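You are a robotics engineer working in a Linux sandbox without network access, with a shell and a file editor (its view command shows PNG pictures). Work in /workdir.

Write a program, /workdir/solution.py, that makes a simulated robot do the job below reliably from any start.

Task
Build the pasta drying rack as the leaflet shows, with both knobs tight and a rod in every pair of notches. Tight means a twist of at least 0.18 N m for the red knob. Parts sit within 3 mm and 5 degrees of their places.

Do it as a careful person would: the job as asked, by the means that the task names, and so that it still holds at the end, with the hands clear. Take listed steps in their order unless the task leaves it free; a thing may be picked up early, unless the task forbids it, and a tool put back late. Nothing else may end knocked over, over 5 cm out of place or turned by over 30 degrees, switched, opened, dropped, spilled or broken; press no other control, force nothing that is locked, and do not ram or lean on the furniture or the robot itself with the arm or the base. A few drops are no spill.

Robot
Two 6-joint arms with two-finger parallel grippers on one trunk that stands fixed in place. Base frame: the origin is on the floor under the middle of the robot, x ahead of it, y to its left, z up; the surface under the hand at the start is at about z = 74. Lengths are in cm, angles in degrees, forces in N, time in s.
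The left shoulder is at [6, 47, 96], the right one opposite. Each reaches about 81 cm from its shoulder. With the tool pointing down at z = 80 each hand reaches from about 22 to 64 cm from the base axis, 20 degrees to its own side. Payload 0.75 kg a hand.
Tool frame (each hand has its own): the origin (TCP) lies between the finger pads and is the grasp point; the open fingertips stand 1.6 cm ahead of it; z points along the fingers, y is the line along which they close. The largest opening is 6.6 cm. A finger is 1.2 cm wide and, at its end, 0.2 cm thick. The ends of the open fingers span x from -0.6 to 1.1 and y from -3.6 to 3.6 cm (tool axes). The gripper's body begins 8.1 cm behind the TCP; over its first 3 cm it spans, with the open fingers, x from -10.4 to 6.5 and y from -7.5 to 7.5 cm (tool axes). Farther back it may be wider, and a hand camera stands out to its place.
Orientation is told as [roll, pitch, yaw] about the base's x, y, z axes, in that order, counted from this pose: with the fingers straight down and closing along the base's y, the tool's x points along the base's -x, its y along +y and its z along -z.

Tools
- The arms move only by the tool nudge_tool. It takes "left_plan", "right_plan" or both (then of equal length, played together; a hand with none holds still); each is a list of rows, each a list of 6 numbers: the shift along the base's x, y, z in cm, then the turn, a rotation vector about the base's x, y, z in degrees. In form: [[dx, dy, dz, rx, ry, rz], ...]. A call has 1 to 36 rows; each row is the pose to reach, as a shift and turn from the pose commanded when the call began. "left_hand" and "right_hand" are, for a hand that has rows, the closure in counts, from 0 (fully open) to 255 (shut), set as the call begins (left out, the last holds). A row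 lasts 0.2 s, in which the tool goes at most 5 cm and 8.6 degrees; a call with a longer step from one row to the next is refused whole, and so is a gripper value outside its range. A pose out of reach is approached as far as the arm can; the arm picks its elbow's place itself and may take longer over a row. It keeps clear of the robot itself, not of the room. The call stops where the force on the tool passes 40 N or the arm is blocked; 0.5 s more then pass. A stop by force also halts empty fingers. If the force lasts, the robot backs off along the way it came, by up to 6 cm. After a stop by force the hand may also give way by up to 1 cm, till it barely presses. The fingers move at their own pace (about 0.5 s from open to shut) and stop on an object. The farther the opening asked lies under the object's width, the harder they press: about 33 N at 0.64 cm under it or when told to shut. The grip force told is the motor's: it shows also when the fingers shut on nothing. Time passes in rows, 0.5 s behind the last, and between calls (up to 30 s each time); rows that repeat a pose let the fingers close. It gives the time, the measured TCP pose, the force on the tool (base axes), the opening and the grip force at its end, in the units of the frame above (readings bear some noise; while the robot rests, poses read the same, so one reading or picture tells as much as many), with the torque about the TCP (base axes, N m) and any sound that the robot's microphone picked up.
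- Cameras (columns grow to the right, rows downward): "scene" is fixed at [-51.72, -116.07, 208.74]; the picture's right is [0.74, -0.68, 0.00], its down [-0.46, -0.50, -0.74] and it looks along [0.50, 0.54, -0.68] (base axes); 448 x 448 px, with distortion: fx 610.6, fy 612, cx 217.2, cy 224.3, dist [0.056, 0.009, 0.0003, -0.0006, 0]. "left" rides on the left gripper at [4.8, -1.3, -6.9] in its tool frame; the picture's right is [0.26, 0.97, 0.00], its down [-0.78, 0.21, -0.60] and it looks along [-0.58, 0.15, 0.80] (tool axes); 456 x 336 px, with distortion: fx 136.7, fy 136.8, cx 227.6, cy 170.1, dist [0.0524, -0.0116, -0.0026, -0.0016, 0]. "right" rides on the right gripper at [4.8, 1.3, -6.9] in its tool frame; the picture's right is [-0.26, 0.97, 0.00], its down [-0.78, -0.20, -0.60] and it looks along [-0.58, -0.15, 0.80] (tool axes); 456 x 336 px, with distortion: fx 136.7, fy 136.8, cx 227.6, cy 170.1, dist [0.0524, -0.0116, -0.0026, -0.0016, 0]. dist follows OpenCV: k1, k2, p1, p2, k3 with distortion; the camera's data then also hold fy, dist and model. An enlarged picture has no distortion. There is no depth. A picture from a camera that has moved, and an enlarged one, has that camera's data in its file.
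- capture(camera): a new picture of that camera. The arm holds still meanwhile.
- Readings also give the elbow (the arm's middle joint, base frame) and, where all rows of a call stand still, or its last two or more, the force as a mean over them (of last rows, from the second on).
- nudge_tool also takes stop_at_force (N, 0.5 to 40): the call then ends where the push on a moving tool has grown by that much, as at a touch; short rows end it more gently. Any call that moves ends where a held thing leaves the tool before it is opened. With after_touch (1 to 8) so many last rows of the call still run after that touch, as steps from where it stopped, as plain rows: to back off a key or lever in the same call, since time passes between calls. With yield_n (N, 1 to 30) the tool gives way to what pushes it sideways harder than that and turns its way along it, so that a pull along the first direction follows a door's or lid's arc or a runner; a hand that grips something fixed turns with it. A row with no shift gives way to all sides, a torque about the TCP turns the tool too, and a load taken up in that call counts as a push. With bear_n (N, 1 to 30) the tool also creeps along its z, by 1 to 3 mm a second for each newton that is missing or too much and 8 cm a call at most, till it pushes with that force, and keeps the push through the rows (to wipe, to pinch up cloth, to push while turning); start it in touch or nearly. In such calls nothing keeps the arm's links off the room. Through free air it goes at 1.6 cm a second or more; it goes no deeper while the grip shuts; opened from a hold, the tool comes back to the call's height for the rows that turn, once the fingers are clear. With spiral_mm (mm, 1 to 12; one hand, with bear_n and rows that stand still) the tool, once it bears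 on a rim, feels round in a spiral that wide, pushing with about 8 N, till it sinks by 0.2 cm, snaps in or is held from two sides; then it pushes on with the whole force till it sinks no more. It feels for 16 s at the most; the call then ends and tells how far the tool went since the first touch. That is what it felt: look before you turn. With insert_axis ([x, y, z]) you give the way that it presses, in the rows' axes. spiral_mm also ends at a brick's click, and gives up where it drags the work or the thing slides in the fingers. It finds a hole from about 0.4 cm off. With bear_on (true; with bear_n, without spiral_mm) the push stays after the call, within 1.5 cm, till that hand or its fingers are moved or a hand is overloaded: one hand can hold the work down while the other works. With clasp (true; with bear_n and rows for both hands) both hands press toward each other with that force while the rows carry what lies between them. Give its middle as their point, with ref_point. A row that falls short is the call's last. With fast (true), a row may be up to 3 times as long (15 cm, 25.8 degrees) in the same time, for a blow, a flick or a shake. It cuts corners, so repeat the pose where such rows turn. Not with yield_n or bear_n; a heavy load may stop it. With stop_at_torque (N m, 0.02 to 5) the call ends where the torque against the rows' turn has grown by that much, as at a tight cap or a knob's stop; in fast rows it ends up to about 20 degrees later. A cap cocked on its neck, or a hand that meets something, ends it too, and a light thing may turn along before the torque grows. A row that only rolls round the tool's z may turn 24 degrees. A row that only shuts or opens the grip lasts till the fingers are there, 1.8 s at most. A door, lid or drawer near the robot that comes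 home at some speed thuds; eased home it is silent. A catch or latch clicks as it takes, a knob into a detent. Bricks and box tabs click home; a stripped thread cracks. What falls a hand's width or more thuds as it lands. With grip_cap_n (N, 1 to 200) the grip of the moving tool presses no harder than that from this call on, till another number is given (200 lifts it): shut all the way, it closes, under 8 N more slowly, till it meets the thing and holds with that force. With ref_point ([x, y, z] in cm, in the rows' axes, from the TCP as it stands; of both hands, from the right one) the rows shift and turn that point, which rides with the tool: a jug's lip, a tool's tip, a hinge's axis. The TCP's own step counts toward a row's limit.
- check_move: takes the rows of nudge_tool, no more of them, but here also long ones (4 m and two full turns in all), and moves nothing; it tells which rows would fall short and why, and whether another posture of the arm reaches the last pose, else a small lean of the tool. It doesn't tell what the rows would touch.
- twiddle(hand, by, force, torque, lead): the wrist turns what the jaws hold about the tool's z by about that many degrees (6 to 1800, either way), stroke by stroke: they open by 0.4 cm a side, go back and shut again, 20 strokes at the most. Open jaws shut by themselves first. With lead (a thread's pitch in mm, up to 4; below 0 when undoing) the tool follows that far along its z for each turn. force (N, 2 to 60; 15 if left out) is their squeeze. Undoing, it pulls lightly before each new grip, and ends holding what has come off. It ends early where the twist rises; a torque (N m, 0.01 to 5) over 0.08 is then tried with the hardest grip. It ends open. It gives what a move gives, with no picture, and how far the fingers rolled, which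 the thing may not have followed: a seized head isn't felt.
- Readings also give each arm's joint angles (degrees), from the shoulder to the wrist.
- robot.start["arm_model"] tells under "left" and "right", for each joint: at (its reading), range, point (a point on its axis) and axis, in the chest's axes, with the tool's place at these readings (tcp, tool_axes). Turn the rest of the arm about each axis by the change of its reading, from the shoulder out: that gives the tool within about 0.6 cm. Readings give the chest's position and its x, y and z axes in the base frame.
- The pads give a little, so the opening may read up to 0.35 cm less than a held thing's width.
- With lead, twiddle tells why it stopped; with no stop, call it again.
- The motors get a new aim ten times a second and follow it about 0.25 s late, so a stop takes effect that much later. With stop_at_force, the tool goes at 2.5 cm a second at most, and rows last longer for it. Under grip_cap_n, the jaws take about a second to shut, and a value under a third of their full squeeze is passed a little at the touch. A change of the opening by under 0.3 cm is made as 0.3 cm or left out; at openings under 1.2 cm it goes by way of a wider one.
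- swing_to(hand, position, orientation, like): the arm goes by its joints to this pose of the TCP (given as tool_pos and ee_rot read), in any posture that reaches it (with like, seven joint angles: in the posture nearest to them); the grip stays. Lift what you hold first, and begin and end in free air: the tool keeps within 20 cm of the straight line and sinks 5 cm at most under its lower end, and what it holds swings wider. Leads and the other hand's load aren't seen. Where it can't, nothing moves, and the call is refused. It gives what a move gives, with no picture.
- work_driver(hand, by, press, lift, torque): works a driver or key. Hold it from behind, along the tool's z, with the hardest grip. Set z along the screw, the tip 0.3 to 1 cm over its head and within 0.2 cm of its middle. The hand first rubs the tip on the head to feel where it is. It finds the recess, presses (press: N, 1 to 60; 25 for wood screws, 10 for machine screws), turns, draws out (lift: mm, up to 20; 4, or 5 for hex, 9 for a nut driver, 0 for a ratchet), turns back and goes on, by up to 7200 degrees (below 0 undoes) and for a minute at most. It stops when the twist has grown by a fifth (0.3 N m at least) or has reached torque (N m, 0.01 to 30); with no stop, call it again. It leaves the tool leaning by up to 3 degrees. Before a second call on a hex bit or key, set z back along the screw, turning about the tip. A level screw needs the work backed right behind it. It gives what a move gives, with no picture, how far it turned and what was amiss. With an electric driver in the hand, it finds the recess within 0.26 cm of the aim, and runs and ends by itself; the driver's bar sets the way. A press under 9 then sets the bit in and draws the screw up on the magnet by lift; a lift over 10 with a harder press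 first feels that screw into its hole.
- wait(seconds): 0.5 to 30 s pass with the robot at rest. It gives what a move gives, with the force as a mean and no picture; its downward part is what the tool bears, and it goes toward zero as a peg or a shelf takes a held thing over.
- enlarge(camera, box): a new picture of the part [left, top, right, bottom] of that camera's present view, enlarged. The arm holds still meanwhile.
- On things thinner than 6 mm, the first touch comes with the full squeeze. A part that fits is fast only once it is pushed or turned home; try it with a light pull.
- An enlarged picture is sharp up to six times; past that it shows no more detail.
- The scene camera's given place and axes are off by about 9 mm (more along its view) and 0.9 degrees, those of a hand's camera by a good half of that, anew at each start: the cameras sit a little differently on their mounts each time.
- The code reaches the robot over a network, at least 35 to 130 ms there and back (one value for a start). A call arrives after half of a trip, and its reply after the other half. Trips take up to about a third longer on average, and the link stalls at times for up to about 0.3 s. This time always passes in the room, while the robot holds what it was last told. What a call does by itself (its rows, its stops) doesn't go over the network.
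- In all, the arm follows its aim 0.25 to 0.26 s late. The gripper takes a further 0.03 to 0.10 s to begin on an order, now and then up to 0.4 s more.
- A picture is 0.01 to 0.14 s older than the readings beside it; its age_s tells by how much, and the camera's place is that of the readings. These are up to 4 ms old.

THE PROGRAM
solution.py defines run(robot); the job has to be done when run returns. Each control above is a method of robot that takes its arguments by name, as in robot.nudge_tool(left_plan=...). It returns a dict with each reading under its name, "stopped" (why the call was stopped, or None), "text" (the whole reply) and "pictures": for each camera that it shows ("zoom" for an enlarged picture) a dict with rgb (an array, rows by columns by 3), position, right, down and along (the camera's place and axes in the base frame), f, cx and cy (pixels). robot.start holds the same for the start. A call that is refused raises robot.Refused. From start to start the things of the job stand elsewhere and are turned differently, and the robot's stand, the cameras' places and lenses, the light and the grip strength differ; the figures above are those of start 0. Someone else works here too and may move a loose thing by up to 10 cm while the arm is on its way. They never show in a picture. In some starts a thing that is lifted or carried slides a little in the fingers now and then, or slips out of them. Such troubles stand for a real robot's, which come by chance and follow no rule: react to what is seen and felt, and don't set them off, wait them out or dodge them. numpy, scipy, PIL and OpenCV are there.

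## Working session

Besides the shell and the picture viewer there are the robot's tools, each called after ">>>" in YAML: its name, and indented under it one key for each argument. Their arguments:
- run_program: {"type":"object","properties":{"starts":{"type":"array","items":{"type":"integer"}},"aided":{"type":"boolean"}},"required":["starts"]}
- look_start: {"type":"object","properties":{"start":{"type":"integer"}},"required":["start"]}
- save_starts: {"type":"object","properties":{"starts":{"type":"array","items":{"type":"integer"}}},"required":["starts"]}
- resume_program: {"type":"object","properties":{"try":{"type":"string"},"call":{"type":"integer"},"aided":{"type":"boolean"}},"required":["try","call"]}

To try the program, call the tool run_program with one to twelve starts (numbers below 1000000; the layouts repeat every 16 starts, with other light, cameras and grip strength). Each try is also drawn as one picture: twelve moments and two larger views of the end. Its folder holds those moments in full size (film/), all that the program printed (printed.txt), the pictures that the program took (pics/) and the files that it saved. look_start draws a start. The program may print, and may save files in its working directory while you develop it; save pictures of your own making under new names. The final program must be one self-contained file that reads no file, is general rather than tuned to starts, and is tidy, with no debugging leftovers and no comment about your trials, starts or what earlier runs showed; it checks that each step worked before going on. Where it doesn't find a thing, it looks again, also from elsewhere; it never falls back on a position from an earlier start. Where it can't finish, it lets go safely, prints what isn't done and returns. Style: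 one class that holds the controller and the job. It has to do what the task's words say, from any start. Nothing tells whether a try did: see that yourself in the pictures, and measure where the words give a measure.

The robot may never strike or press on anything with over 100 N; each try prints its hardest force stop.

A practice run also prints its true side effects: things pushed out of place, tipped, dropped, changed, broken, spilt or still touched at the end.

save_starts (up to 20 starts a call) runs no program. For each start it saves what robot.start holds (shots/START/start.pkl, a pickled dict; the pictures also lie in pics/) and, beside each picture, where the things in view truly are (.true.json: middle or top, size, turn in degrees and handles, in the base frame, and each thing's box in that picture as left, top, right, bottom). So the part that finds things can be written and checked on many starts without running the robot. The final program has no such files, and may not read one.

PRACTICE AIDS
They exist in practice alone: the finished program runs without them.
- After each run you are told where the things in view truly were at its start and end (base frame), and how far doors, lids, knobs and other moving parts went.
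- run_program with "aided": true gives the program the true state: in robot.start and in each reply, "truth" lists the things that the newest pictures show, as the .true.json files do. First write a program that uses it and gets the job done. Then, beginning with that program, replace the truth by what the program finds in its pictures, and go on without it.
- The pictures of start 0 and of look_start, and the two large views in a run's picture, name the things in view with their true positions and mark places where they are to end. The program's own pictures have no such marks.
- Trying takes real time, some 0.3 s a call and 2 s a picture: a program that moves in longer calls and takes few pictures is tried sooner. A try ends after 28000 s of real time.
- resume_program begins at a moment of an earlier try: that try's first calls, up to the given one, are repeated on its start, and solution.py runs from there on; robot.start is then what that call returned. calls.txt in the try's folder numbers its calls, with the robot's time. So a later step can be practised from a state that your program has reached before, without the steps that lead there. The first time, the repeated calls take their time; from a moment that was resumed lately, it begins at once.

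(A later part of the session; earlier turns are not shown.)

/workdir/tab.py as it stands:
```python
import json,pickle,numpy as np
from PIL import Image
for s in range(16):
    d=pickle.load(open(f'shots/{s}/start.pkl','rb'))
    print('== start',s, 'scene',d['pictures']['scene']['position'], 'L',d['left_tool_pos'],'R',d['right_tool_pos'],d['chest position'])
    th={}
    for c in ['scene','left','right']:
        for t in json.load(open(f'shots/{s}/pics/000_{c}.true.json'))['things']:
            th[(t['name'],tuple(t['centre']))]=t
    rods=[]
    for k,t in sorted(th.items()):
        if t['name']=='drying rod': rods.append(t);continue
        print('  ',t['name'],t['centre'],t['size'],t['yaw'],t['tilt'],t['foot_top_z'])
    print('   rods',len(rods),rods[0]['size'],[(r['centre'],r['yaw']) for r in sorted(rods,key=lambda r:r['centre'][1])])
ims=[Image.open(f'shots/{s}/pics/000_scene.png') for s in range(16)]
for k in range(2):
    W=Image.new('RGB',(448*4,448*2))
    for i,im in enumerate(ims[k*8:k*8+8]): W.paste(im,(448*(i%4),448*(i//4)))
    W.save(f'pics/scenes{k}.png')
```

```bash
mkdir -p /workdir/dev; cd /workdir
cat > dev/lib0.py <<'E'
import numpy as np, pickle, time
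from scipy.spatial.transform import Rotation as Rot
R0=np.diag([-1.,1,-1])
def T(R=None,p=(0,0,0)):
    M=np.eye(4); M[:3,3]=p
    if R is not None: M[:3,:3]=R
    return M
def inv(M):
    return T(M[:3,:3].T,-M[:3,:3].T@M[:3,3])
def rv(v):
    v=np.asarray(v,float); a=np.linalg.norm(v)
    if a<1e-12: return np.eye(3)
    k=v/a; K=np.array([[0,-k[2],k[1]],[k[2],0,-k[0]],[-k[1],k[0],0]])
    return np.eye(3)+np.sin(a)*K+(1-np.cos(a))*K@K
def lg(R): return Rot.from_matrix(R).as_rotvec()
def Rz(d): return rv([0,0,np.radians(d)])
def Ry(d): return rv([0,np.radians(d),0])
def Rx(d): return rv([np.radians(d),0,0])
def tool(p,yaw=0,lean=0,roll=0):
    return T(Rz(yaw)@Ry(-lean)@Rx(roll)@R0,p)
def read(r,h):
    return T(Rot.from_euler('xyz',r[h+'_ee_rot'],degrees=True).as_matrix()@R0,r[h+'_tool_pos'])
class Kin:
    def __init__(s,start,h):
        m=start['arm_model'][h]; J=[0,1,3,4,5,6]
        C=np.array(start['chest axes']).T; c=np.array(start['chest position'])
        C=np.eye(3); c=np.array([0,0,96.])
        s.at=np.radians(np.array(m['at'])[J]); s.lim=np.radians(np.array(m['range'])[J])
        s.pt=np.array(m['point'])[J]@C.T+c; s.ax=np.array(m['axis'])[J]@C.T; s.ax/=np.linalg.norm(s.ax,axis=1)[:,None]
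        s.M=T(C@Rot.from_matrix(np.array(m['tool_axes']).T).as_matrix(),C@m['tcp']+c)
    def fk(s,q,jac=False):
        G=np.eye(4); A=[];P=[]
        for a,p,d in zip(s.ax,s.pt,q-s.at):
            A.append(G[:3,:3]@a); P.append(G[:3,:3]@p+G[:3,3])
            R=rv(a*d); G=G@T(R,p-R@p)
        G=G@s.M
        if not jac: return G
        A=np.array(A);P=np.array(P)
        return G,np.vstack([np.cross(A,G[:3,3]-P).T,A.T]),P
    def ik(s,G,q):
        q=q.copy(); W=np.array([1,1,1,20,20,20.])
        for i in range(60):
            F,J,_=s.fk(q,True); e=np.r_[G[:3,3]-F[:3,3],lg(G[:3,:3]@F[:3,:3].T)]*W
            if np.abs(e).max()<1e-3: return q
            J=J*W[:,None]; d=np.linalg.solve(J.T@J+0.05*np.eye(6),J.T@e); d*=min(1,0.4/np.abs(d).max())
            q=np.clip(q+d,s.lim[:,0],s.lim[:,1])
        return None
def joints(r,h): return np.radians(np.array(r[h+'_joint angles'])[[0,1,3,4,5,6]])
class Bot:
    def __init__(s,robot):
        s.robot=robot; s.r=robot.start; s.log=[('start',{},robot.start,None)]
        s.kin={h:Kin(s.r,h) for h in('left','right')}
        s.cmd={h:T(R0,s.r[h+'_tool_pos']) for h in('left','right')}
    def call(s,name,**k):
        t=time.time(); r=getattr(s.robot,name)(**k)
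        if 'time' in r: s.r=r
        if r['stopped']: print('STOP',name,r['stopped'])
        s.log.append((name,k,r,{h:v.copy() for h,v in s.cmd.items()})); return r
    def rows(s,h,goals,step=4.9,turn=8.4):
        out=[];C=s.cmd[h];A=C
        for G in goals:
            w=lg(G[:3,:3]@A[:3,:3].T); d=G[:3,3]-A[:3,3]
            n=max(1,int(np.ceil(max(np.linalg.norm(d)/step,np.degrees(np.linalg.norm(w))/turn))))
            for i in range(1,n+1):
                out.append([*(A[:3,3]+d*i/n-C[:3,3]),*np.degrees(lg(rv(w*i/n)@A[:3,:3]@C[:3,:3].T))])
            A=G
        return [[float(x) for x in r] for r in out]
    def go(s,hold=1,step=4.9,turn=8.4,kw={},**goals):
        pl={h:s.rows(h,g if isinstance(g,list) else [g],step,turn) for h,g in goals.items()}
        n=max(map(len,pl.values()))+hold
        for h,g in goals.items():
            pl[h]+=[pl[h][-1]]*(n-len(pl[h])); s.cmd[h]=(g[-1] if isinstance(g,list) else g).copy()
        return s.call('nudge_tool',**{h+'_plan':p for h,p in pl.items()},**kw)
    def pic(s,cam,box=(0,0,456,336)):
        return s.call('enlarge',camera=cam,box=list(box))['pictures']['zoom']
    def save(s): pickle.dump(s.log,open('log.pkl','wb'))
E
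cat > solution.py <<'E'
import sys; sys.path.insert(0,'/workdir/dev')
from lib0 import *
def run(robot):
    t0=time.time()
    b=Bot(robot); tr=robot.start['truth']
    get=lambda n:[t for t in tr if t['name']==n]
    B=np.array(get('rack base')[0]['centre'])
    rng=np.random.default_rng(1)
    b.go(left=tool([28,42,103],0),right=tool([34,-30,104],0))
    b.pic('right'); b.pic('left')
    k=b.kin['right']; q=joints(b.r,'right'); n=0
    while n<22:
        yaw=rng.uniform(-30,110); lean=rng.uniform(-30,15); roll=rng.uniform(-15,15); d=rng.uniform(20,34)
        G=tool([0,0,0],yaw,lean,roll); al=G[:3,:3]@[-0.45,-0.15,0.88]
        G[:3,3]=B+rng.uniform(-3,3,3)*[1,1,0]-al*d-G[:3,:3]@[4.8,1.3,-6.9]
        qq=k.ik(G,q)
        if qq is None or G[2,3]<84 or G[0,3]>52 or G[0,3]<26 or qq[4]<0.5 or qq[2]<0.4: continue
        q=qq; n+=1
        b.go(right=G,hold=2); b.pic('right')
        qm=k.ik(read(b.r,'right'),joints(b.r,'right'))
        print(n,np.round(np.degrees(qq-qm),2),np.round(np.degrees(qm-joints(b.r,'right')),2))
    b.save()
    print('real',t0,time.time()-t0,'sim',b.r['time'])
E
```

```text
(no output)
```

>>> run_program:
  starts: [0,5,4]
  aided: true

```text
start 0: the program ran to its end; ended at 53 s after 47 calls; force stops 0; side effects: none; picture: runs/005_start0/film.png
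truly, at the start (base frame, cm): rack base middle [47.5, -8.9, 75.5], turned -83.0 degrees; flour tray middle [40.9, -53.6, 74.9], turned -103.0 degrees; square upright middle [34.9, -30.6, 75.3], turned -80.0 degrees; notched bearer middle [23.1, -11.3, 74.9], turned -89.0 degrees; square upright middle [42.8, -36.5, 75.3], turned -90.0 degrees; notched bearer middle [31.5, -9.8, 74.9], turned 84.0 degrees; drying rod middle [45.7, 39.5, 74.7], turned -170.0 degrees; drying rod middle [44.0, 28.8, 75.6], turned -2.0 degrees; drying rod middle [43.9, 25.6, 75.6], turned -2.0 degrees; drying rod middle [43.8, 22.4, 75.6], turned -2.0 degrees; drying rod middle [43.7, 19.2, 75.6], turned -2.0 degrees; drying rod middle [43.6, 16.0, 75.6], turned -2.0 degrees; drying rod middle [43.5, 12.8, 75.6], turned -2.0 degrees; drying rod middle [43.5, 9.6, 75.6], turned -2.0 degrees; red knob middle [28.8, -51.2, 75.1], turned 162.0 degrees; red knob middle [27.1, -46.1, 75.1], turned -177.0 degrees
truly, at the end (base frame, cm): rack base middle [47.5, -8.9, 75.5], turned -83.0 degrees; flour tray middle [40.9, -53.6, 74.9], turned -103.0 degrees; square upright middle [34.9, -30.6, 75.3], turned -80.0 degrees; notched bearer middle [23.1, -11.3, 74.9], turned -89.0 degrees; square upright middle [42.8, -36.5, 75.3], turned -90.0 degrees; notched bearer middle [31.5, -9.8, 74.9], turned 84.0 degrees; drying rod middle [45.7, 39.5, 74.7], turned -170.0 degrees; drying rod middle [44.0, 28.8, 75.6], turned -2.0 degrees; drying rod middle [43.9, 25.6, 75.6], turned -2.0 degrees; drying rod middle [43.8, 22.4, 75.6], turned -2.0 degrees; drying rod middle [43.7, 19.2, 75.6], turned -2.0 degrees; drying rod middle [43.6, 16.0, 75.6], turned -2.0 degrees; drying rod middle [43.5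, 12.8, 75.6], turned -2.0 degrees; drying rod middle [43.5, 9.6, 75.6], turned -2.0 degrees; red knob middle [28.8, -51.2, 75.1], turned 162.0 degrees; red knob middle [27.1, -46.1, 75.1], turned -177.0 degrees
1 [ 0.32  0.34  0.25 -0.62 -1.33  0.97] [-0.04  0.06 -0.07 -0.01  0.05  0.06]
2 [-0.07 -0.63  1.52  0.12 -1.34  0.84] [-0.01 -0.01 -0.04  0.02  0.01 -0.06]
3 [ 0.1  -2.27  2.2   0.33 -1.87 -0.2 ] [-0.03  0.09 -0.18  0.02  0.12  0.04]
4 [-0.    0.21  0.15 -0.45 -1.35  1.13] [-0.06 -0.05  0.01  0.07 -0.02 -0.06]
5 [ 0.15 -0.43  0.96 -0.3  -1.42  0.31] [-0.06 -0.03  0.03  0.03  0.01 -0.05]
6 [ 0.12 -1.84  1.42  0.18 -1.82 -0.48] [ 0.08  0.01  0.01 -0.03  0.02  0.01]
7 [-0.01 -1.25  0.69 -0.65 -1.3   0.89] [ 0.03  0.02 -0.01  0.04 -0.08  0.01]
8 [-0.18 -0.1   0.29  0.34 -0.81 -0.03] [-0.06 -0.01  0.04  0.01 -0.09 -0.01]
9 [ 0.05 -0.72  1.48 -0.28 -1.76 -0.12] [ 0.02  0.07 -0.14 -0.06  0.14  0.01]
10 [ 0.09 -1.44  0.69 -0.03 -1.04  0.76] [ 0.04  0.04 -0.04 -0.04  0.05  0.03]
11 [ 0.06 -1.12  2.14 -0.28 -1.57  0.99] [ 0.02 -0.12  0.2   0.1  -0.11  0.01]
12 [ 0.06 -1.41  0.5   0.2  -0.92  0.38] [-0.04 -0.04 -0.02 -0.03 -0.03 -0.06]
13 [ 0.04 -1.38 -0.03  0.02 -0.39 -0.05] [-0.04 -0.01 -0.01  0.04  0.02  0.02]
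14 [ 0.09 -0.19  0.72 -0.31 -1.6  -0.19] [ 0.01  0.01 -0.09  0.05  0.1  -0.07]
15 [ 0.16 -1.38  1.19 -0.69 -0.9   1.22] [-0.01 -0.04 -0.04 -0.05 -0.02 -0.03]
16 [ 0.24 -0.41  1.12 -0.21 -1.56  0.47] [ 0.06 -0.01  0.05  0.01 -0.07  0.02]
17 [ 0.05 -1.04  0.6   0.01 -1.31  0.59] [-0.01 -0.07  0.09 -0.09  0.01 -0.01]
18 [ 0.21 -0.41  0.9  -0.09 -1.02  0.76] [-0.01  0.04  0.03 -0.05  0.    0.05]
19 [ 0.19 -1.33  0.96 -0.29 -1.21  0.26] [-0.04  0.   -0.04  0.04  0.03 -0.02]
20 [ 0.14 -1.81  3.64 -0.23 -2.27  0.9 ] [-0.02  0.12 -0.09  0.01  0.08  0.08]
21 [-0.02 -1.39  1.    0.2  -1.52 -0.1 ] [-0.   -0.04  0.   -0.01  0.05  0.06]
22 [-0.16 -0.41  0.96  0.06 -1.37  0.81] [ 0.01 -0.04  0.03 -0.03  0.04  0.09]
real 1798448464.547129 132.33491015434265 sim 52.9

start 5: the program ran to its end; ended at 54 s after 47 calls; force stops 0; side effects: none; picture: runs/005_start5/film.png
truly, at the start (base frame, cm): rack base middle [47.8, -9.2, 75.5], turned -88.0 degrees; flour tray middle [46.1, -50.0, 74.9], turned -70.0 degrees; square upright middle [46.4, -30.7, 75.3], turned -93.0 degrees; notched bearer middle [24.0, -7.8, 74.9], turned -89.0 degrees; square upright middle [40.9, -35.8, 75.3], turned -90.0 degrees; notched bearer middle [30.7, -8.8, 74.9], turned -89.0 degrees; drying rod middle [37.3, 32.1, 75.6], turned -1.0 degrees; drying rod middle [45.7, 40.2, 74.7], turned -175.0 degrees; drying rod middle [37.1, 25.7, 75.6], turned -1.0 degrees; drying rod middle [37.1, 22.5, 75.6], turned -1.0 degrees; drying rod middle [37.0, 19.3, 75.6], turned -1.0 degrees; drying rod middle [36.9, 16.1, 75.6], turned -1.0 degrees; drying rod middle [36.9, 12.9, 75.6], turned -1.0 degrees; drying rod middle [36.8, 9.7, 75.6], turned -1.0 degrees; red knob middle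 [25.9, -36.5, 75.1], turned -164.0 degrees; red knob middle [24.2, -43.2, 75.1], turned -142.0 degrees
truly, at the end (base frame, cm): rack base middle [47.8, -9.2, 75.5], turned -88.0 degrees; flour tray middle [46.1, -50.0, 74.9], turned -70.0 degrees; square upright middle [46.4, -30.7, 75.3], turned -93.0 degrees; notched bearer middle [24.0, -7.8, 74.9], turned -89.0 degrees; square upright middle [40.9, -35.8, 75.3], turned -90.0 degrees; notched bearer middle [30.7, -8.8, 74.9], turned -89.0 degrees; drying rod middle [37.3, 32.1, 75.6], turned -1.0 degrees; drying rod middle [45.7, 40.2, 74.7], turned -175.0 degrees; drying rod middle [37.1, 25.7, 75.6], turned -1.0 degrees; drying rod middle [37.1, 22.5, 75.6], turned -1.0 degrees; drying rod middle [37.0, 19.3, 75.6], turned -1.0 degrees; drying rod middle [36.9, 16.1, 75.6], turned -1.0 degrees; drying rod middle [36.9, 12.9, 75.6], turned -1.0 degrees; drying rod middle [36.8, 9.7, 75.6], turned -1.0 degrees; red knob middle [25.9, -36.5, 75.1], turned -164.0 degrees; red knob middle [24.2, -43.2, 75.1], turned -142.0 degrees
1 [ 0.03  0.44 -0.29 -0.71 -1.11  0.67] [ 0.04  0.06 -0.04 -0.06 -0.    0.06]
2 [ 0.01  0.15 -0.64 -0.09 -0.22  0.29] [-0.02 -0.01  0.1  -0.05 -0.04  0.  ]
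3 [ 0.21 -1.58  0.39 -0.   -0.82  0.06] [-0.01 -0.07  0.12  0.05 -0.    0.03]
4 [-0.04  0.68 -1.3  -0.25 -0.36  0.43] [ 0.02 -0.08  0.05  0.   -0.03  0.01]
5 [ 0.19  0.05 -0.34 -0.35 -0.68 -0.16] [-0.06  0.02 -0.08  0.03  0.02  0.  ]
6 [ 0.31 -1.53  0.65 -0.03 -1.53 -0.03] [ 0.01 -0.01  0.01  0.01  0.03  0.04]
7 [ 0.07 -1.15  0.41 -0.67 -1.26  0.89] [ 0.02  0.04  0.06  0.07 -0.04 -0.07]
8 [ 0.01  0.08 -0.13  0.19 -0.76  0.21] [-0.03  0.03 -0.13 -0.03  0.06  0.  ]
9 [ 0.01 -0.57  0.76 -0.28 -1.58 -0.38] [ 0.01  0.03 -0.08 -0.03  0.09 -0.02]
10 [ 0.05 -1.29  0.15 -0.34 -0.93  0.3 ] [-0.01  0.   -0.01 -0.    0.07 -0.01]
11 [-0.02  0.03 -0.02 -0.47 -0.68  0.33] [ 0.05  0.03  0.02  0.   -0.08  0.04]
12 [ 0.2  -1.16 -0.03 -0.14 -0.87  0.36] [ 0.03 -0.01  0.06 -0.02 -0.07  0.04]
13 [ 0.01 -1.43  0.12 -0.1  -1.08 -0.09] [-0.02  0.02 -0.09  0.03  0.06 -0.02]
14 [ 0.2   0.05 -0.17 -0.21 -1.21  0.18] [ 0.03  0.    0.02  0.02 -0.04  0.02]
15 [ 0.21 -1.17  0.55 -0.58 -0.96  0.84] [ 0.07 -0.02  0.    0.02 -0.01  0.01]
16 [ 0.33 -0.25  0.37 -0.14 -1.32  0.24] [ 0.    0.01 -0.12 -0.02  0.13 -0.02]
17 [ 0.01 -0.8  -0.16 -0.26 -0.69  0.44] [-0.01 -0.    0.   -0.06 -0.05  0.02]
18 [ 0.18  0.9  -2.01 -0.26  0.51  0.19] [ 0.01  0.02  0.05  0.07 -0.02 -0.09]
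19 [ 0.23 -1.15  0.19 -0.08 -0.53 -0.03] [-0.02 -0.06  0.04 -0.03 -0.12  0.02]
20 [ 0.07 -0.01 -0.42 -0.47 -0.53  0.53] [ 0.04  0.15 -0.2   0.06  0.15  0.06]
21 [ 0.2  -1.11  0.34  0.08 -1.18  0.04] [ 0.01 -0.04  0.06 -0.04 -0.07 -0.05]
22 [ 0.08  0.33 -0.94 -0.26  0.18  0.44] [-0.06  0.    0.01  0.   -0.05 -0.01]
real 1798448468.471213 142.27492475509644 sim 53.9

start 4: the program ran to its end; ended at 54 s after 47 calls; force stops 0; side effects: none; picture: runs/005_start4/film.png
truly, at the start (base frame, cm): rack base middle [43.8, -13.4, 75.5], turned -95.0 degrees; flour tray middle [42.1, -61.3, 74.9], turned -22.0 degrees; square upright middle [45.5, -33.8, 75.3], turned -92.0 degrees; notched bearer middle [24.5, -19.1, 74.9], turned 95.0 degrees; square upright middle [44.2, -43.3, 75.3], turned -117.0 degrees; notched bearer middle [30.9, -17.6, 74.9], turned -85.0 degrees; drying rod middle [40.2, 27.6, 75.6], turned -4.0 degrees; drying rod middle [40.0, 24.4, 75.6], turned -4.0 degrees; drying rod middle [43.6, 39.8, 74.7], turned 161.0 degrees; drying rod middle [39.6, 18.0, 75.6], turned -4.0 degrees; drying rod middle [39.4, 14.8, 75.6], turned -4.0 degrees; drying rod middle [39.2, 11.7, 75.6], turned -4.0 degrees; drying rod middle [39.0, 8.5, 75.6], turned -4.0 degrees; drying rod middle [38.7, 5.3, 75.6], turned -4.0 degrees; red knob middle [24.5, -56.2, 75.1], turned 82.0 degrees; red knob middle [23.1, -35.7, 75.1], turned 68.0 degrees
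truly, at the end (base frame, cm): rack base middle [43.8, -13.4, 75.5], turned -95.0 degrees; flour tray middle [42.1, -61.3, 74.9], turned -22.0 degrees; square upright middle [45.5, -33.8, 75.3], turned -92.0 degrees; notched bearer middle [24.5, -19.1, 74.9], turned 95.0 degrees; square upright middle [44.2, -43.3, 75.3], turned -117.0 degrees; notched bearer middle [30.9, -17.6, 74.9], turned -85.0 degrees; drying rod middle [40.2, 27.6, 75.6], turned -4.0 degrees; drying rod middle [40.0, 24.4, 75.6], turned -4.0 degrees; drying rod middle [43.6, 39.8, 74.7], turned 161.0 degrees; drying rod middle [39.6, 18.0, 75.6], turned -4.0 degrees; drying rod middle [39.4, 14.8, 75.6], turned -4.0 degrees; drying rod middle [39.2, 11.7, 75.6], turned -4.0 degrees; drying rod middle [39.0, 8.5, 75.6], turned -4.0 degrees; drying rod middle [38.7, 5.3, 75.6], turned -4.0 degrees; red knob middle [24.5, -56.2, 75.1], turned 82.0 degrees; red knob middle [23.1, -35.7, 75.1], turned 68.0 degrees
1 [ 0.08  0.24  0.82 -0.2  -1.13  0.71] [ 0.05 -0.03  0.   -0.07  0.02  0.01]
2 [-0.31  0.25 -0.56  0.13 -0.43  0.62] [-0.03 -0.04 -0.03  0.04  0.02 -0.02]
3 [-0.07  0.31 -0.69  0.11 -0.47  0.6 ] [-0.06 -0.02  0.09  0.04  0.01  0.  ]
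4 [-0.17 -1.53  0.88  0.55 -1.12 -0.53] [-0.03  0.02 -0.04  0.01 -0.03 -0.05]
5 [-0.    0.52 -0.6  -0.29 -1.08  0.92] [-0.02  0.03 -0.04  0.03 -0.02 -0.05]
6 [ 0.25 -0.32  0.47 -0.42 -0.99  0.56] [-0.04  0.07 -0.05  0.04  0.06 -0.03]
7 [ 0.1  -0.53  0.93  0.03 -1.53  0.53] [-0.03  0.12 -0.25 -0.    0.12  0.06]
8 [-0.04 -1.76  1.12 -0.03 -1.41  0.09] [ 0.02  0.09 -0.07 -0.03  0.11  0.01]
9 [ 0.28 -1.38  0.85  0.19 -1.29  0.15] [-0.01  0.03 -0.04 -0.03 -0.05  0.01]
10 [ 0.25 -0.84  0.41 -0.64 -1.15  1.38] [-0.04  0.02  0.06  0.07 -0.06 -0.09]
11 [-0.06 -0.25 -0.1   0.47 -0.87  0.46] [-0.04 -0.02  0.1   0.05 -0.09 -0.07]
12 [-0.03 -0.06  0.08 -0.09 -1.22  0.25] [ 0.04  0.    0.05 -0.   -0.    0.01]
13 [-0.01 -0.99  1.37 -0.1  -1.08  0.66] [-0.03 -0.18  0.29  0.02 -0.14 -0.  ]
14 [ 0.07 -2.26  1.19  0.11 -1.31  0.52] [-0.03 -0.19  0.29  0.06 -0.19  0.02]
15 [-0.24 -1.33  0.61  0.4  -1.27  0.05] [ 0.05 -0.01  0.02 -0.04  0.09  0.  ]
16 [-0.18  0.14 -0.02 -0.03 -0.77  0.87] [ 0.05 -0.06  0.02  0.   -0.01 -0.07]
17 [-0.12 -1.44  0.78  0.21 -1.23  0.06] [ 0.01 -0.04 -0.04  0.    0.09 -0.02]
18 [-0.03 -1.42  0.12  0.07 -1.   -0.05] [ 0.05 -0.05  0.03 -0.01  0.01  0.07]
19 [ 0.05  0.06  0.04 -0.09 -1.22  0.12] [ 0.04  0.01 -0.06 -0.04  0.   -0.03]
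20 [ 0.05 -0.29  0.34  0.26 -1.02  0.73] [ 0.02 -0.02  0.18  0.03 -0.13 -0.02]
21 [ 0.09 -1.1   0.82 -0.42 -1.12  0.59] [ 0.03  0.02  0.07 -0.02 -0.    0.06]
22 [ 0.02  0.01 -0.32  0.45 -0.59  0.65] [ 0.06  0.05  0.01 -0.07  0.02 -0.03]
real 1798448468.7818236 140.19322896003723 sim 53.8
```

```bash
cd /workdir; tail -n1 runs/00[5-7]*/printed.txt; uptime
```

```text
==> runs/005_start0/printed.txt <==
real 1798448464.547129 132.33491015434265 sim 52.9

==> runs/005_start4/printed.txt <==
real 1798448468.7818236 140.19322896003723 sim 53.8

==> runs/005_start5/printed.txt <==
real 1798448468.471213 142.27492475509644 sim 53.9
 09:03:44 up 16 min,  0 users,  load average: 0.08, 0.03, 0.00
```

```bash
cd /workdir; cat > dev/mont.py <<'E'
import sys
from PIL import Image, ImageDraw
def mont(files,out,n=4,scale=1.0):
    ims=[Image.open(f).convert('RGB') if isinstance(f,str) else Image.fromarray(f) for f in files]
    w=int(max(i.size[0] for i in ims)*scale);h=int(max(i.size[1] for i in ims)*scale)
    W=Image.new('RGB',(w*min(n,len(ims)),h*((len(ims)+n-1)//n)))
    for i,(f,im) in enumerate(zip(files,ims)):
        im=im.resize((int(im.size[0]*scale),int(im.size[1]*scale)),Image.LANCZOS)
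        if isinstance(f,str): ImageDraw.Draw(im).text((2,2),f.split('/')[-1][:-4],fill=(255,255,0))
        W.paste(im,(w*(i%n),h*(i//n)))
    W.save(out)
if __name__=='__main__': mont(sys.argv[4:],sys.argv[1],int(sys.argv[2]),float(sys.argv[3]))
E
python3 dev/mont.py pics/m1.png 3 1.2 runs/005_start0/pics/00[2357]_zoom.png runs/005_start5/pics/00[29]_zoom.png runs/005_start4/pics/00[23]_zoom.png runs/005_start4/pics/011_zoom.png
```

```text
Traceback (most recent call last):
  File "/workdir/dev/mont.py", line 12, in <module>
    if __name__=='__main__': mont(sys.argv[4:],sys.argv[1],int(sys.argv[2]),float(sys.argv[3]))
                             ~~~~^^^^^^^^^^^^^^^^^^^^^^^^^^^^^^^^^^^^^^^^^^^^^^^^^^^^^^^^^^^^^^
  File "/workdir/dev/mont.py", line 4, in mont
    ims=[Image.open(f).convert('RGB') if isinstance(f,str) else Image.fromarray(f) for f in files]
         ~~~~~~~~~~^^^
FileNotFoundError: [Errno 2] No such file or directory: 'runs/005_start4/pics/011_zoom.png'
```

View /workdir/pics/m1.png

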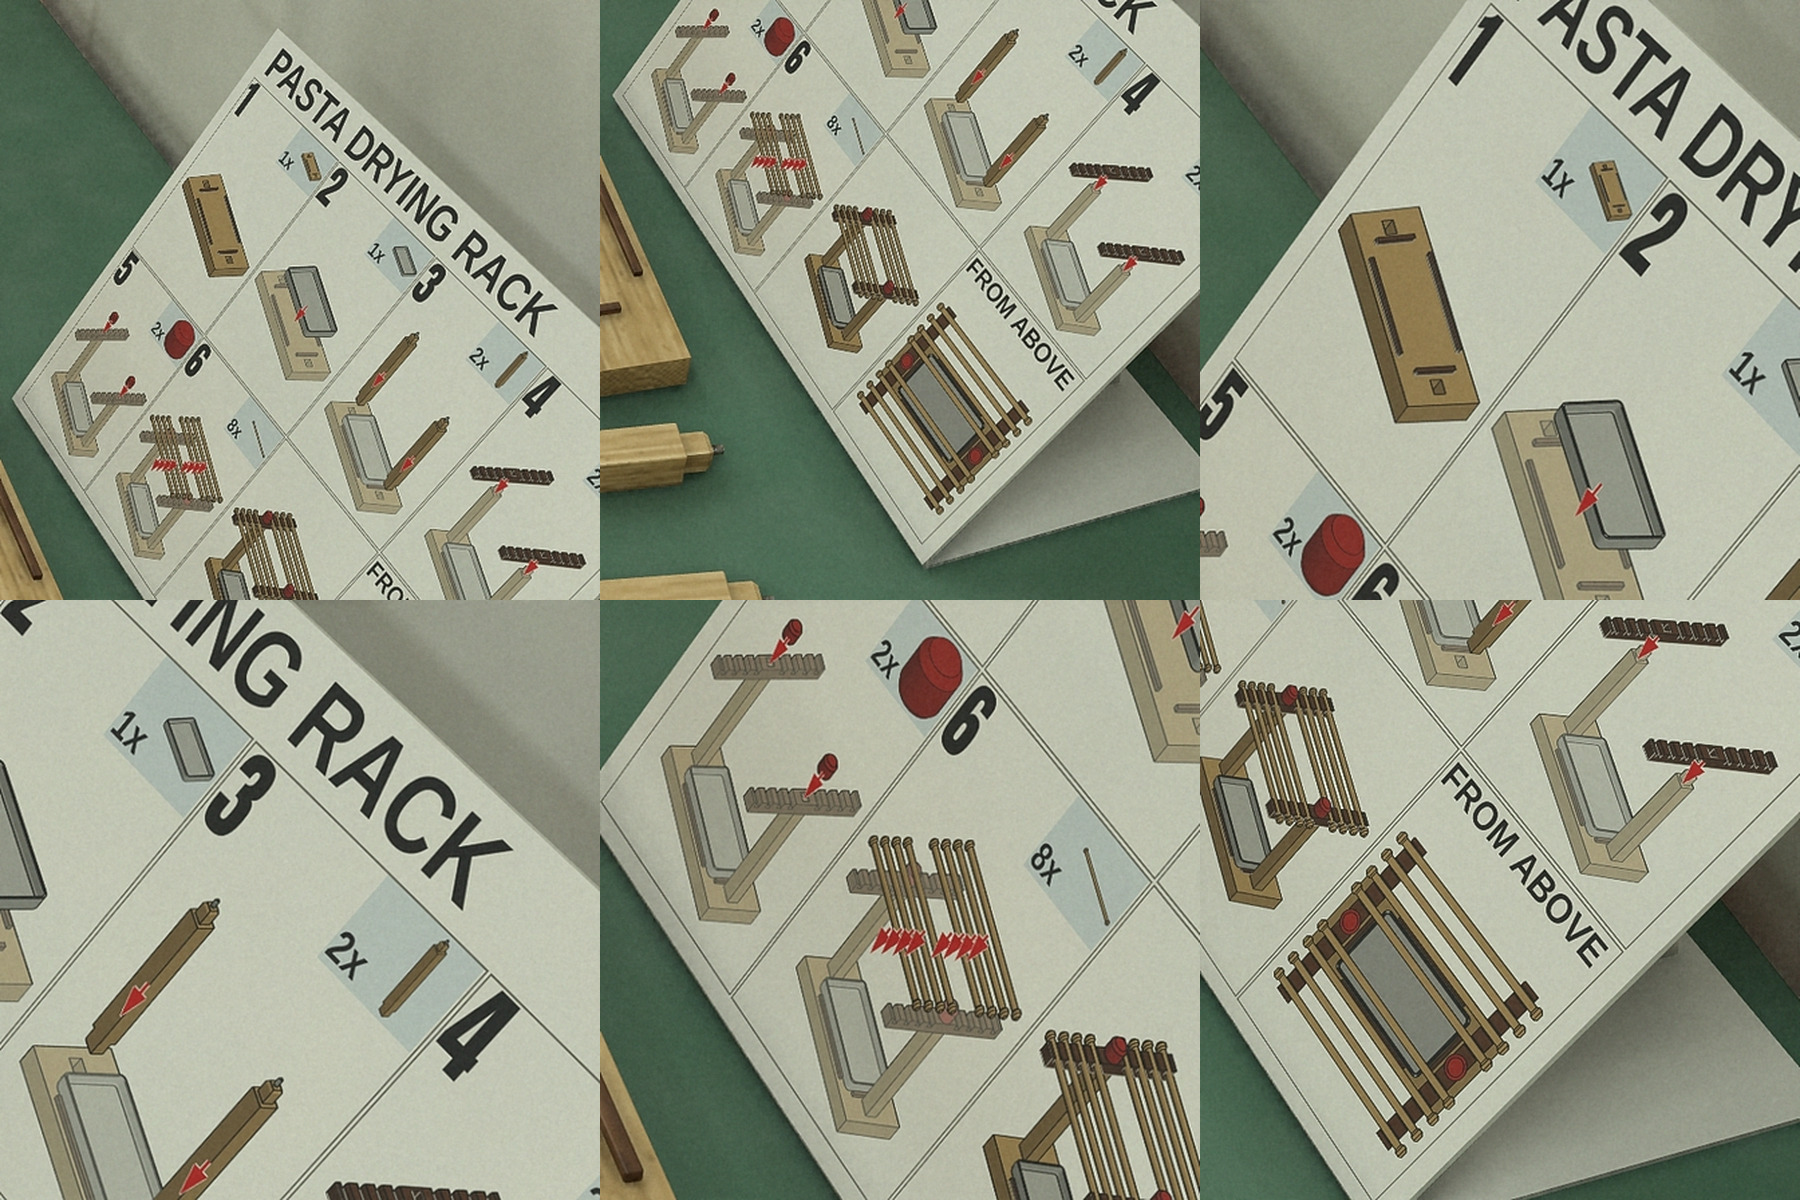

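```bash
cd /workdir; python3 -c "
import pickle,sys; sys.path.insert(0,'dev')
from mont import mont
ims=[]
for s,ix in((0,[0,1,2]),(5,[0,5,8]),(4,[1,6,9])):
    L=[r['pictures']['zoom']['rgb'] for n,k,r,c in pickle.load(open(f'runs/005_start{s}/log.pkl','rb')) if n=='enlarge']
    ims+=[L[i] for i in ix]
mont(ims,'pics/m3.png',3,1.1)
"
```

```text
(no output)
```

View /workdir/pics/m3.png

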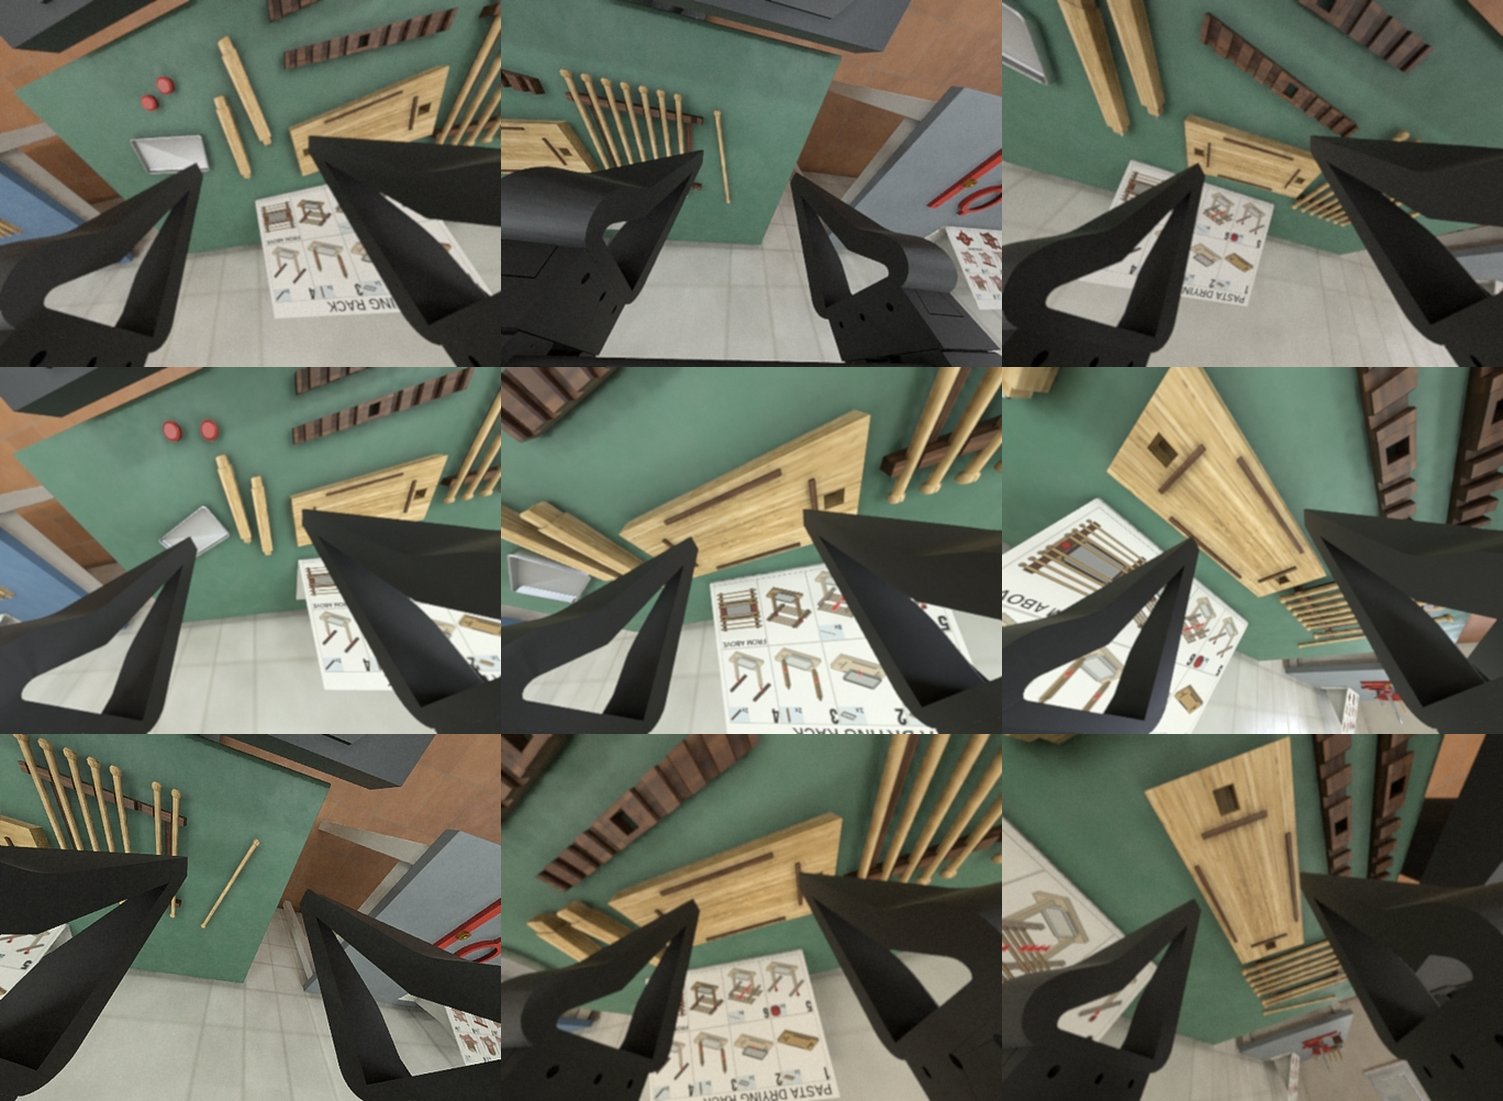

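```bash
cd /workdir; cat > solution.py <<'E'
import sys; sys.path.insert(0,'/workdir/dev')
from lib0 import *
def run(robot):
    b=Bot(robot); tr=robot.start['truth']
    get=lambda n:sorted([t for t in tr if t['name']==n],key=lambda t:t['centre'][0])
    def shoot(h,P,size):
        r=b.r; G=read(r,h); sg=1 if h=='right' else -1
        p=b.pic(h)
        for Pi,sz in zip(P,size):
            d=np.array(Pi)-p['position']; z=d@p['along']; u=227.6+136.7*(d@p['right'])/z; v=170+136.7*(d@p['down'])/z
            w=sz*136.7/z/2
            b.pic(h,[int(max(0,u-w)),int(max(0,v-w*.73)),int(min(456,u+w)),int(min(336,v+w*.73))])
    def view(h,P,d,yaw,lean):
        sg=1 if h=='right' else -1
        G=tool([0,0,0],yaw,lean); al=G[:3,:3]@[-0.2,-0.05*sg,0.98]
        G[:3,3]=np.array(P)-al*d-G[:3,:3]@[4.8,1.3*sg,-6.9]
        return G
    B=np.array(get('rack base')[0]['centre']); be=np.array(get('notched bearer')[1]['centre']); up=np.array(get('square upright')[0]['centre'])
    kn=np.array(get('red knob')[1]['centre']); ty=np.array(get('flour tray')[0]['centre']); rods=sorted(get('drying rod'),key=lambda t:t['centre'][1])
    rc=np.array(rods[5]['centre']); rl=np.array(rods[-1]['centre'])
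    b.go(right=view('right',B,27,0,-10),left=view('left',rc,30,0,-10),hold=2); shoot('right',[B,B+[0,-11,1],B+[0,11,1]],[36,14,14]); shoot('left',[rc,rc+[-10,0,0],rl+[-12,0,0]],[45,20,12])
    b.go(right=view('right',be,24,0,0),left=view('left',rl+[-10,0,0],15,0,0),hold=2); shoot('right',[be,be+[0,-6,0],be],[32,18,9]); shoot('left',[rl+[-13,0,0]],[9])
    b.go(right=view('right',be,17,0,35),hold=2); shoot('right',[be,be+[0,-6,0]],[32,18])
    b.go(right=[tool([36,-20,95],45),view('right',up,20,90,0)],hold=2); shoot('right',[up,up+[9,0,0],up+[-9,0,0]],[28,9,9])
    b.go(right=view('right',ty,22,0,0),hold=2); shoot('right',[ty],[30])
    b.go(right=view('right',ty,18,0,40),hold=2); shoot('right',[ty],[28])
    b.go(right=[tool([32,-45,92],0),view('right',kn,14,0,0)],hold=2); shoot('right',[kn],[10])
    for c in (60,120,180,220,255):
        b.go(right=b.cmd['right'],kw=dict(right_hand=c),hold=3); b.pic('right'); print(c,b.r['right_opening'])
    b.save()
E
```

```text
(no output)
```

>>> run_program:
  starts: [0]
  aided: true

```text
start 0: the program ran to its end; ended at 26 s after 44 calls; force stops 0; side effects: none; picture: runs/006_start0/film.png
truly, at the start (base frame, cm): rack base middle [47.5, -8.9, 75.5], turned -83.0 degrees; flour tray middle [40.9, -53.6, 74.9], turned -103.0 degrees; square upright middle [34.9, -30.6, 75.3], turned -80.0 degrees; notched bearer middle [23.1, -11.3, 74.9], turned -89.0 degrees; square upright middle [42.8, -36.5, 75.3], turned -90.0 degrees; notched bearer middle [31.5, -9.8, 74.9], turned 84.0 degrees; drying rod middle [45.7, 39.5, 74.7], turned -170.0 degrees; drying rod middle [44.0, 28.8, 75.6], turned -2.0 degrees; drying rod middle [43.9, 25.6, 75.6], turned -2.0 degrees; drying rod middle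 [43.8, 22.4, 75.6], turned -2.0 degrees; drying rod middle [43.7, 19.2, 75.6], turned -2.0 degrees; drying rod middle [43.6, 16.0, 75.6], turned -2.0 degrees; drying rod middle [43.5, 12.8, 75.6], turned -2.0 degrees; drying rod middle [43.5, 9.6, 75.6], turned -2.0 degrees; red knob middle [28.8, -51.2, 75.1], turned 162.0 degrees; red knob middle [27.1, -46.1, 75.1], turned -177.0 degrees
truly, at the end (base frame, cm): rack base middle [47.5, -8.9, 75.5], turned -83.0 degrees; flour tray middle [40.9, -53.6, 74.9], turned -103.0 degrees; square upright middle [34.9, -30.6, 75.3], turned -80.0 degrees; notched bearer middle [23.1, -11.3, 74.9], turned -89.0 degrees; square upright middle [42.8, -36.5, 75.3], turned -90.0 degrees; notched bearer middle [31.5, -9.8, 74.9], turned 84.0 degrees; drying rod middle [45.7, 39.5, 74.7], turned -170.0 degrees; drying rod middle [44.0, 28.8, 75.6], turned -2.0 degrees; drying rod middle [43.9, 25.6, 75.6], turned -2.0 degrees; drying rod middle [43.8, 22.4, 75.6], turned -2.0 degrees; drying rod middle [43.7, 19.2, 75.6], turned -2.0 degrees; drying rod middle [43.6, 16.0, 75.6], turned -2.0 degrees; drying rod middle [43.5, 12.8, 75.6], turned -2.0 degrees; drying rod middle [43.5, 9.6, 75.6], turned -2.0 degrees; red knob middle [28.8, -51.2, 75.1], turned 162.0 degrees; red knob middle [27.1, -46.1, 75.1], turned -177.0 degrees
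60 4.99
120 3.5
180 1.9
220 1.01
255 0.0
```

```bash
cd /workdir; python3 -c "
import pickle,sys; sys.path.insert(0,'dev')
from mont import mont
L=[r['pictures']['zoom']['rgb'] for n,k,r,c in pickle.load(open(f'runs/006_start0/log.pkl','rb')) if n=='enlarge']
print(len(L))
mont([L[i] for i in (1,2,5,6,9,10,11,13,15,16,18,19,20,22,24,26)],'pics/m3.png',4,1.0)
mont(L[26:],'pics/m4.png',3,1.0)
"
```

```text
32
```

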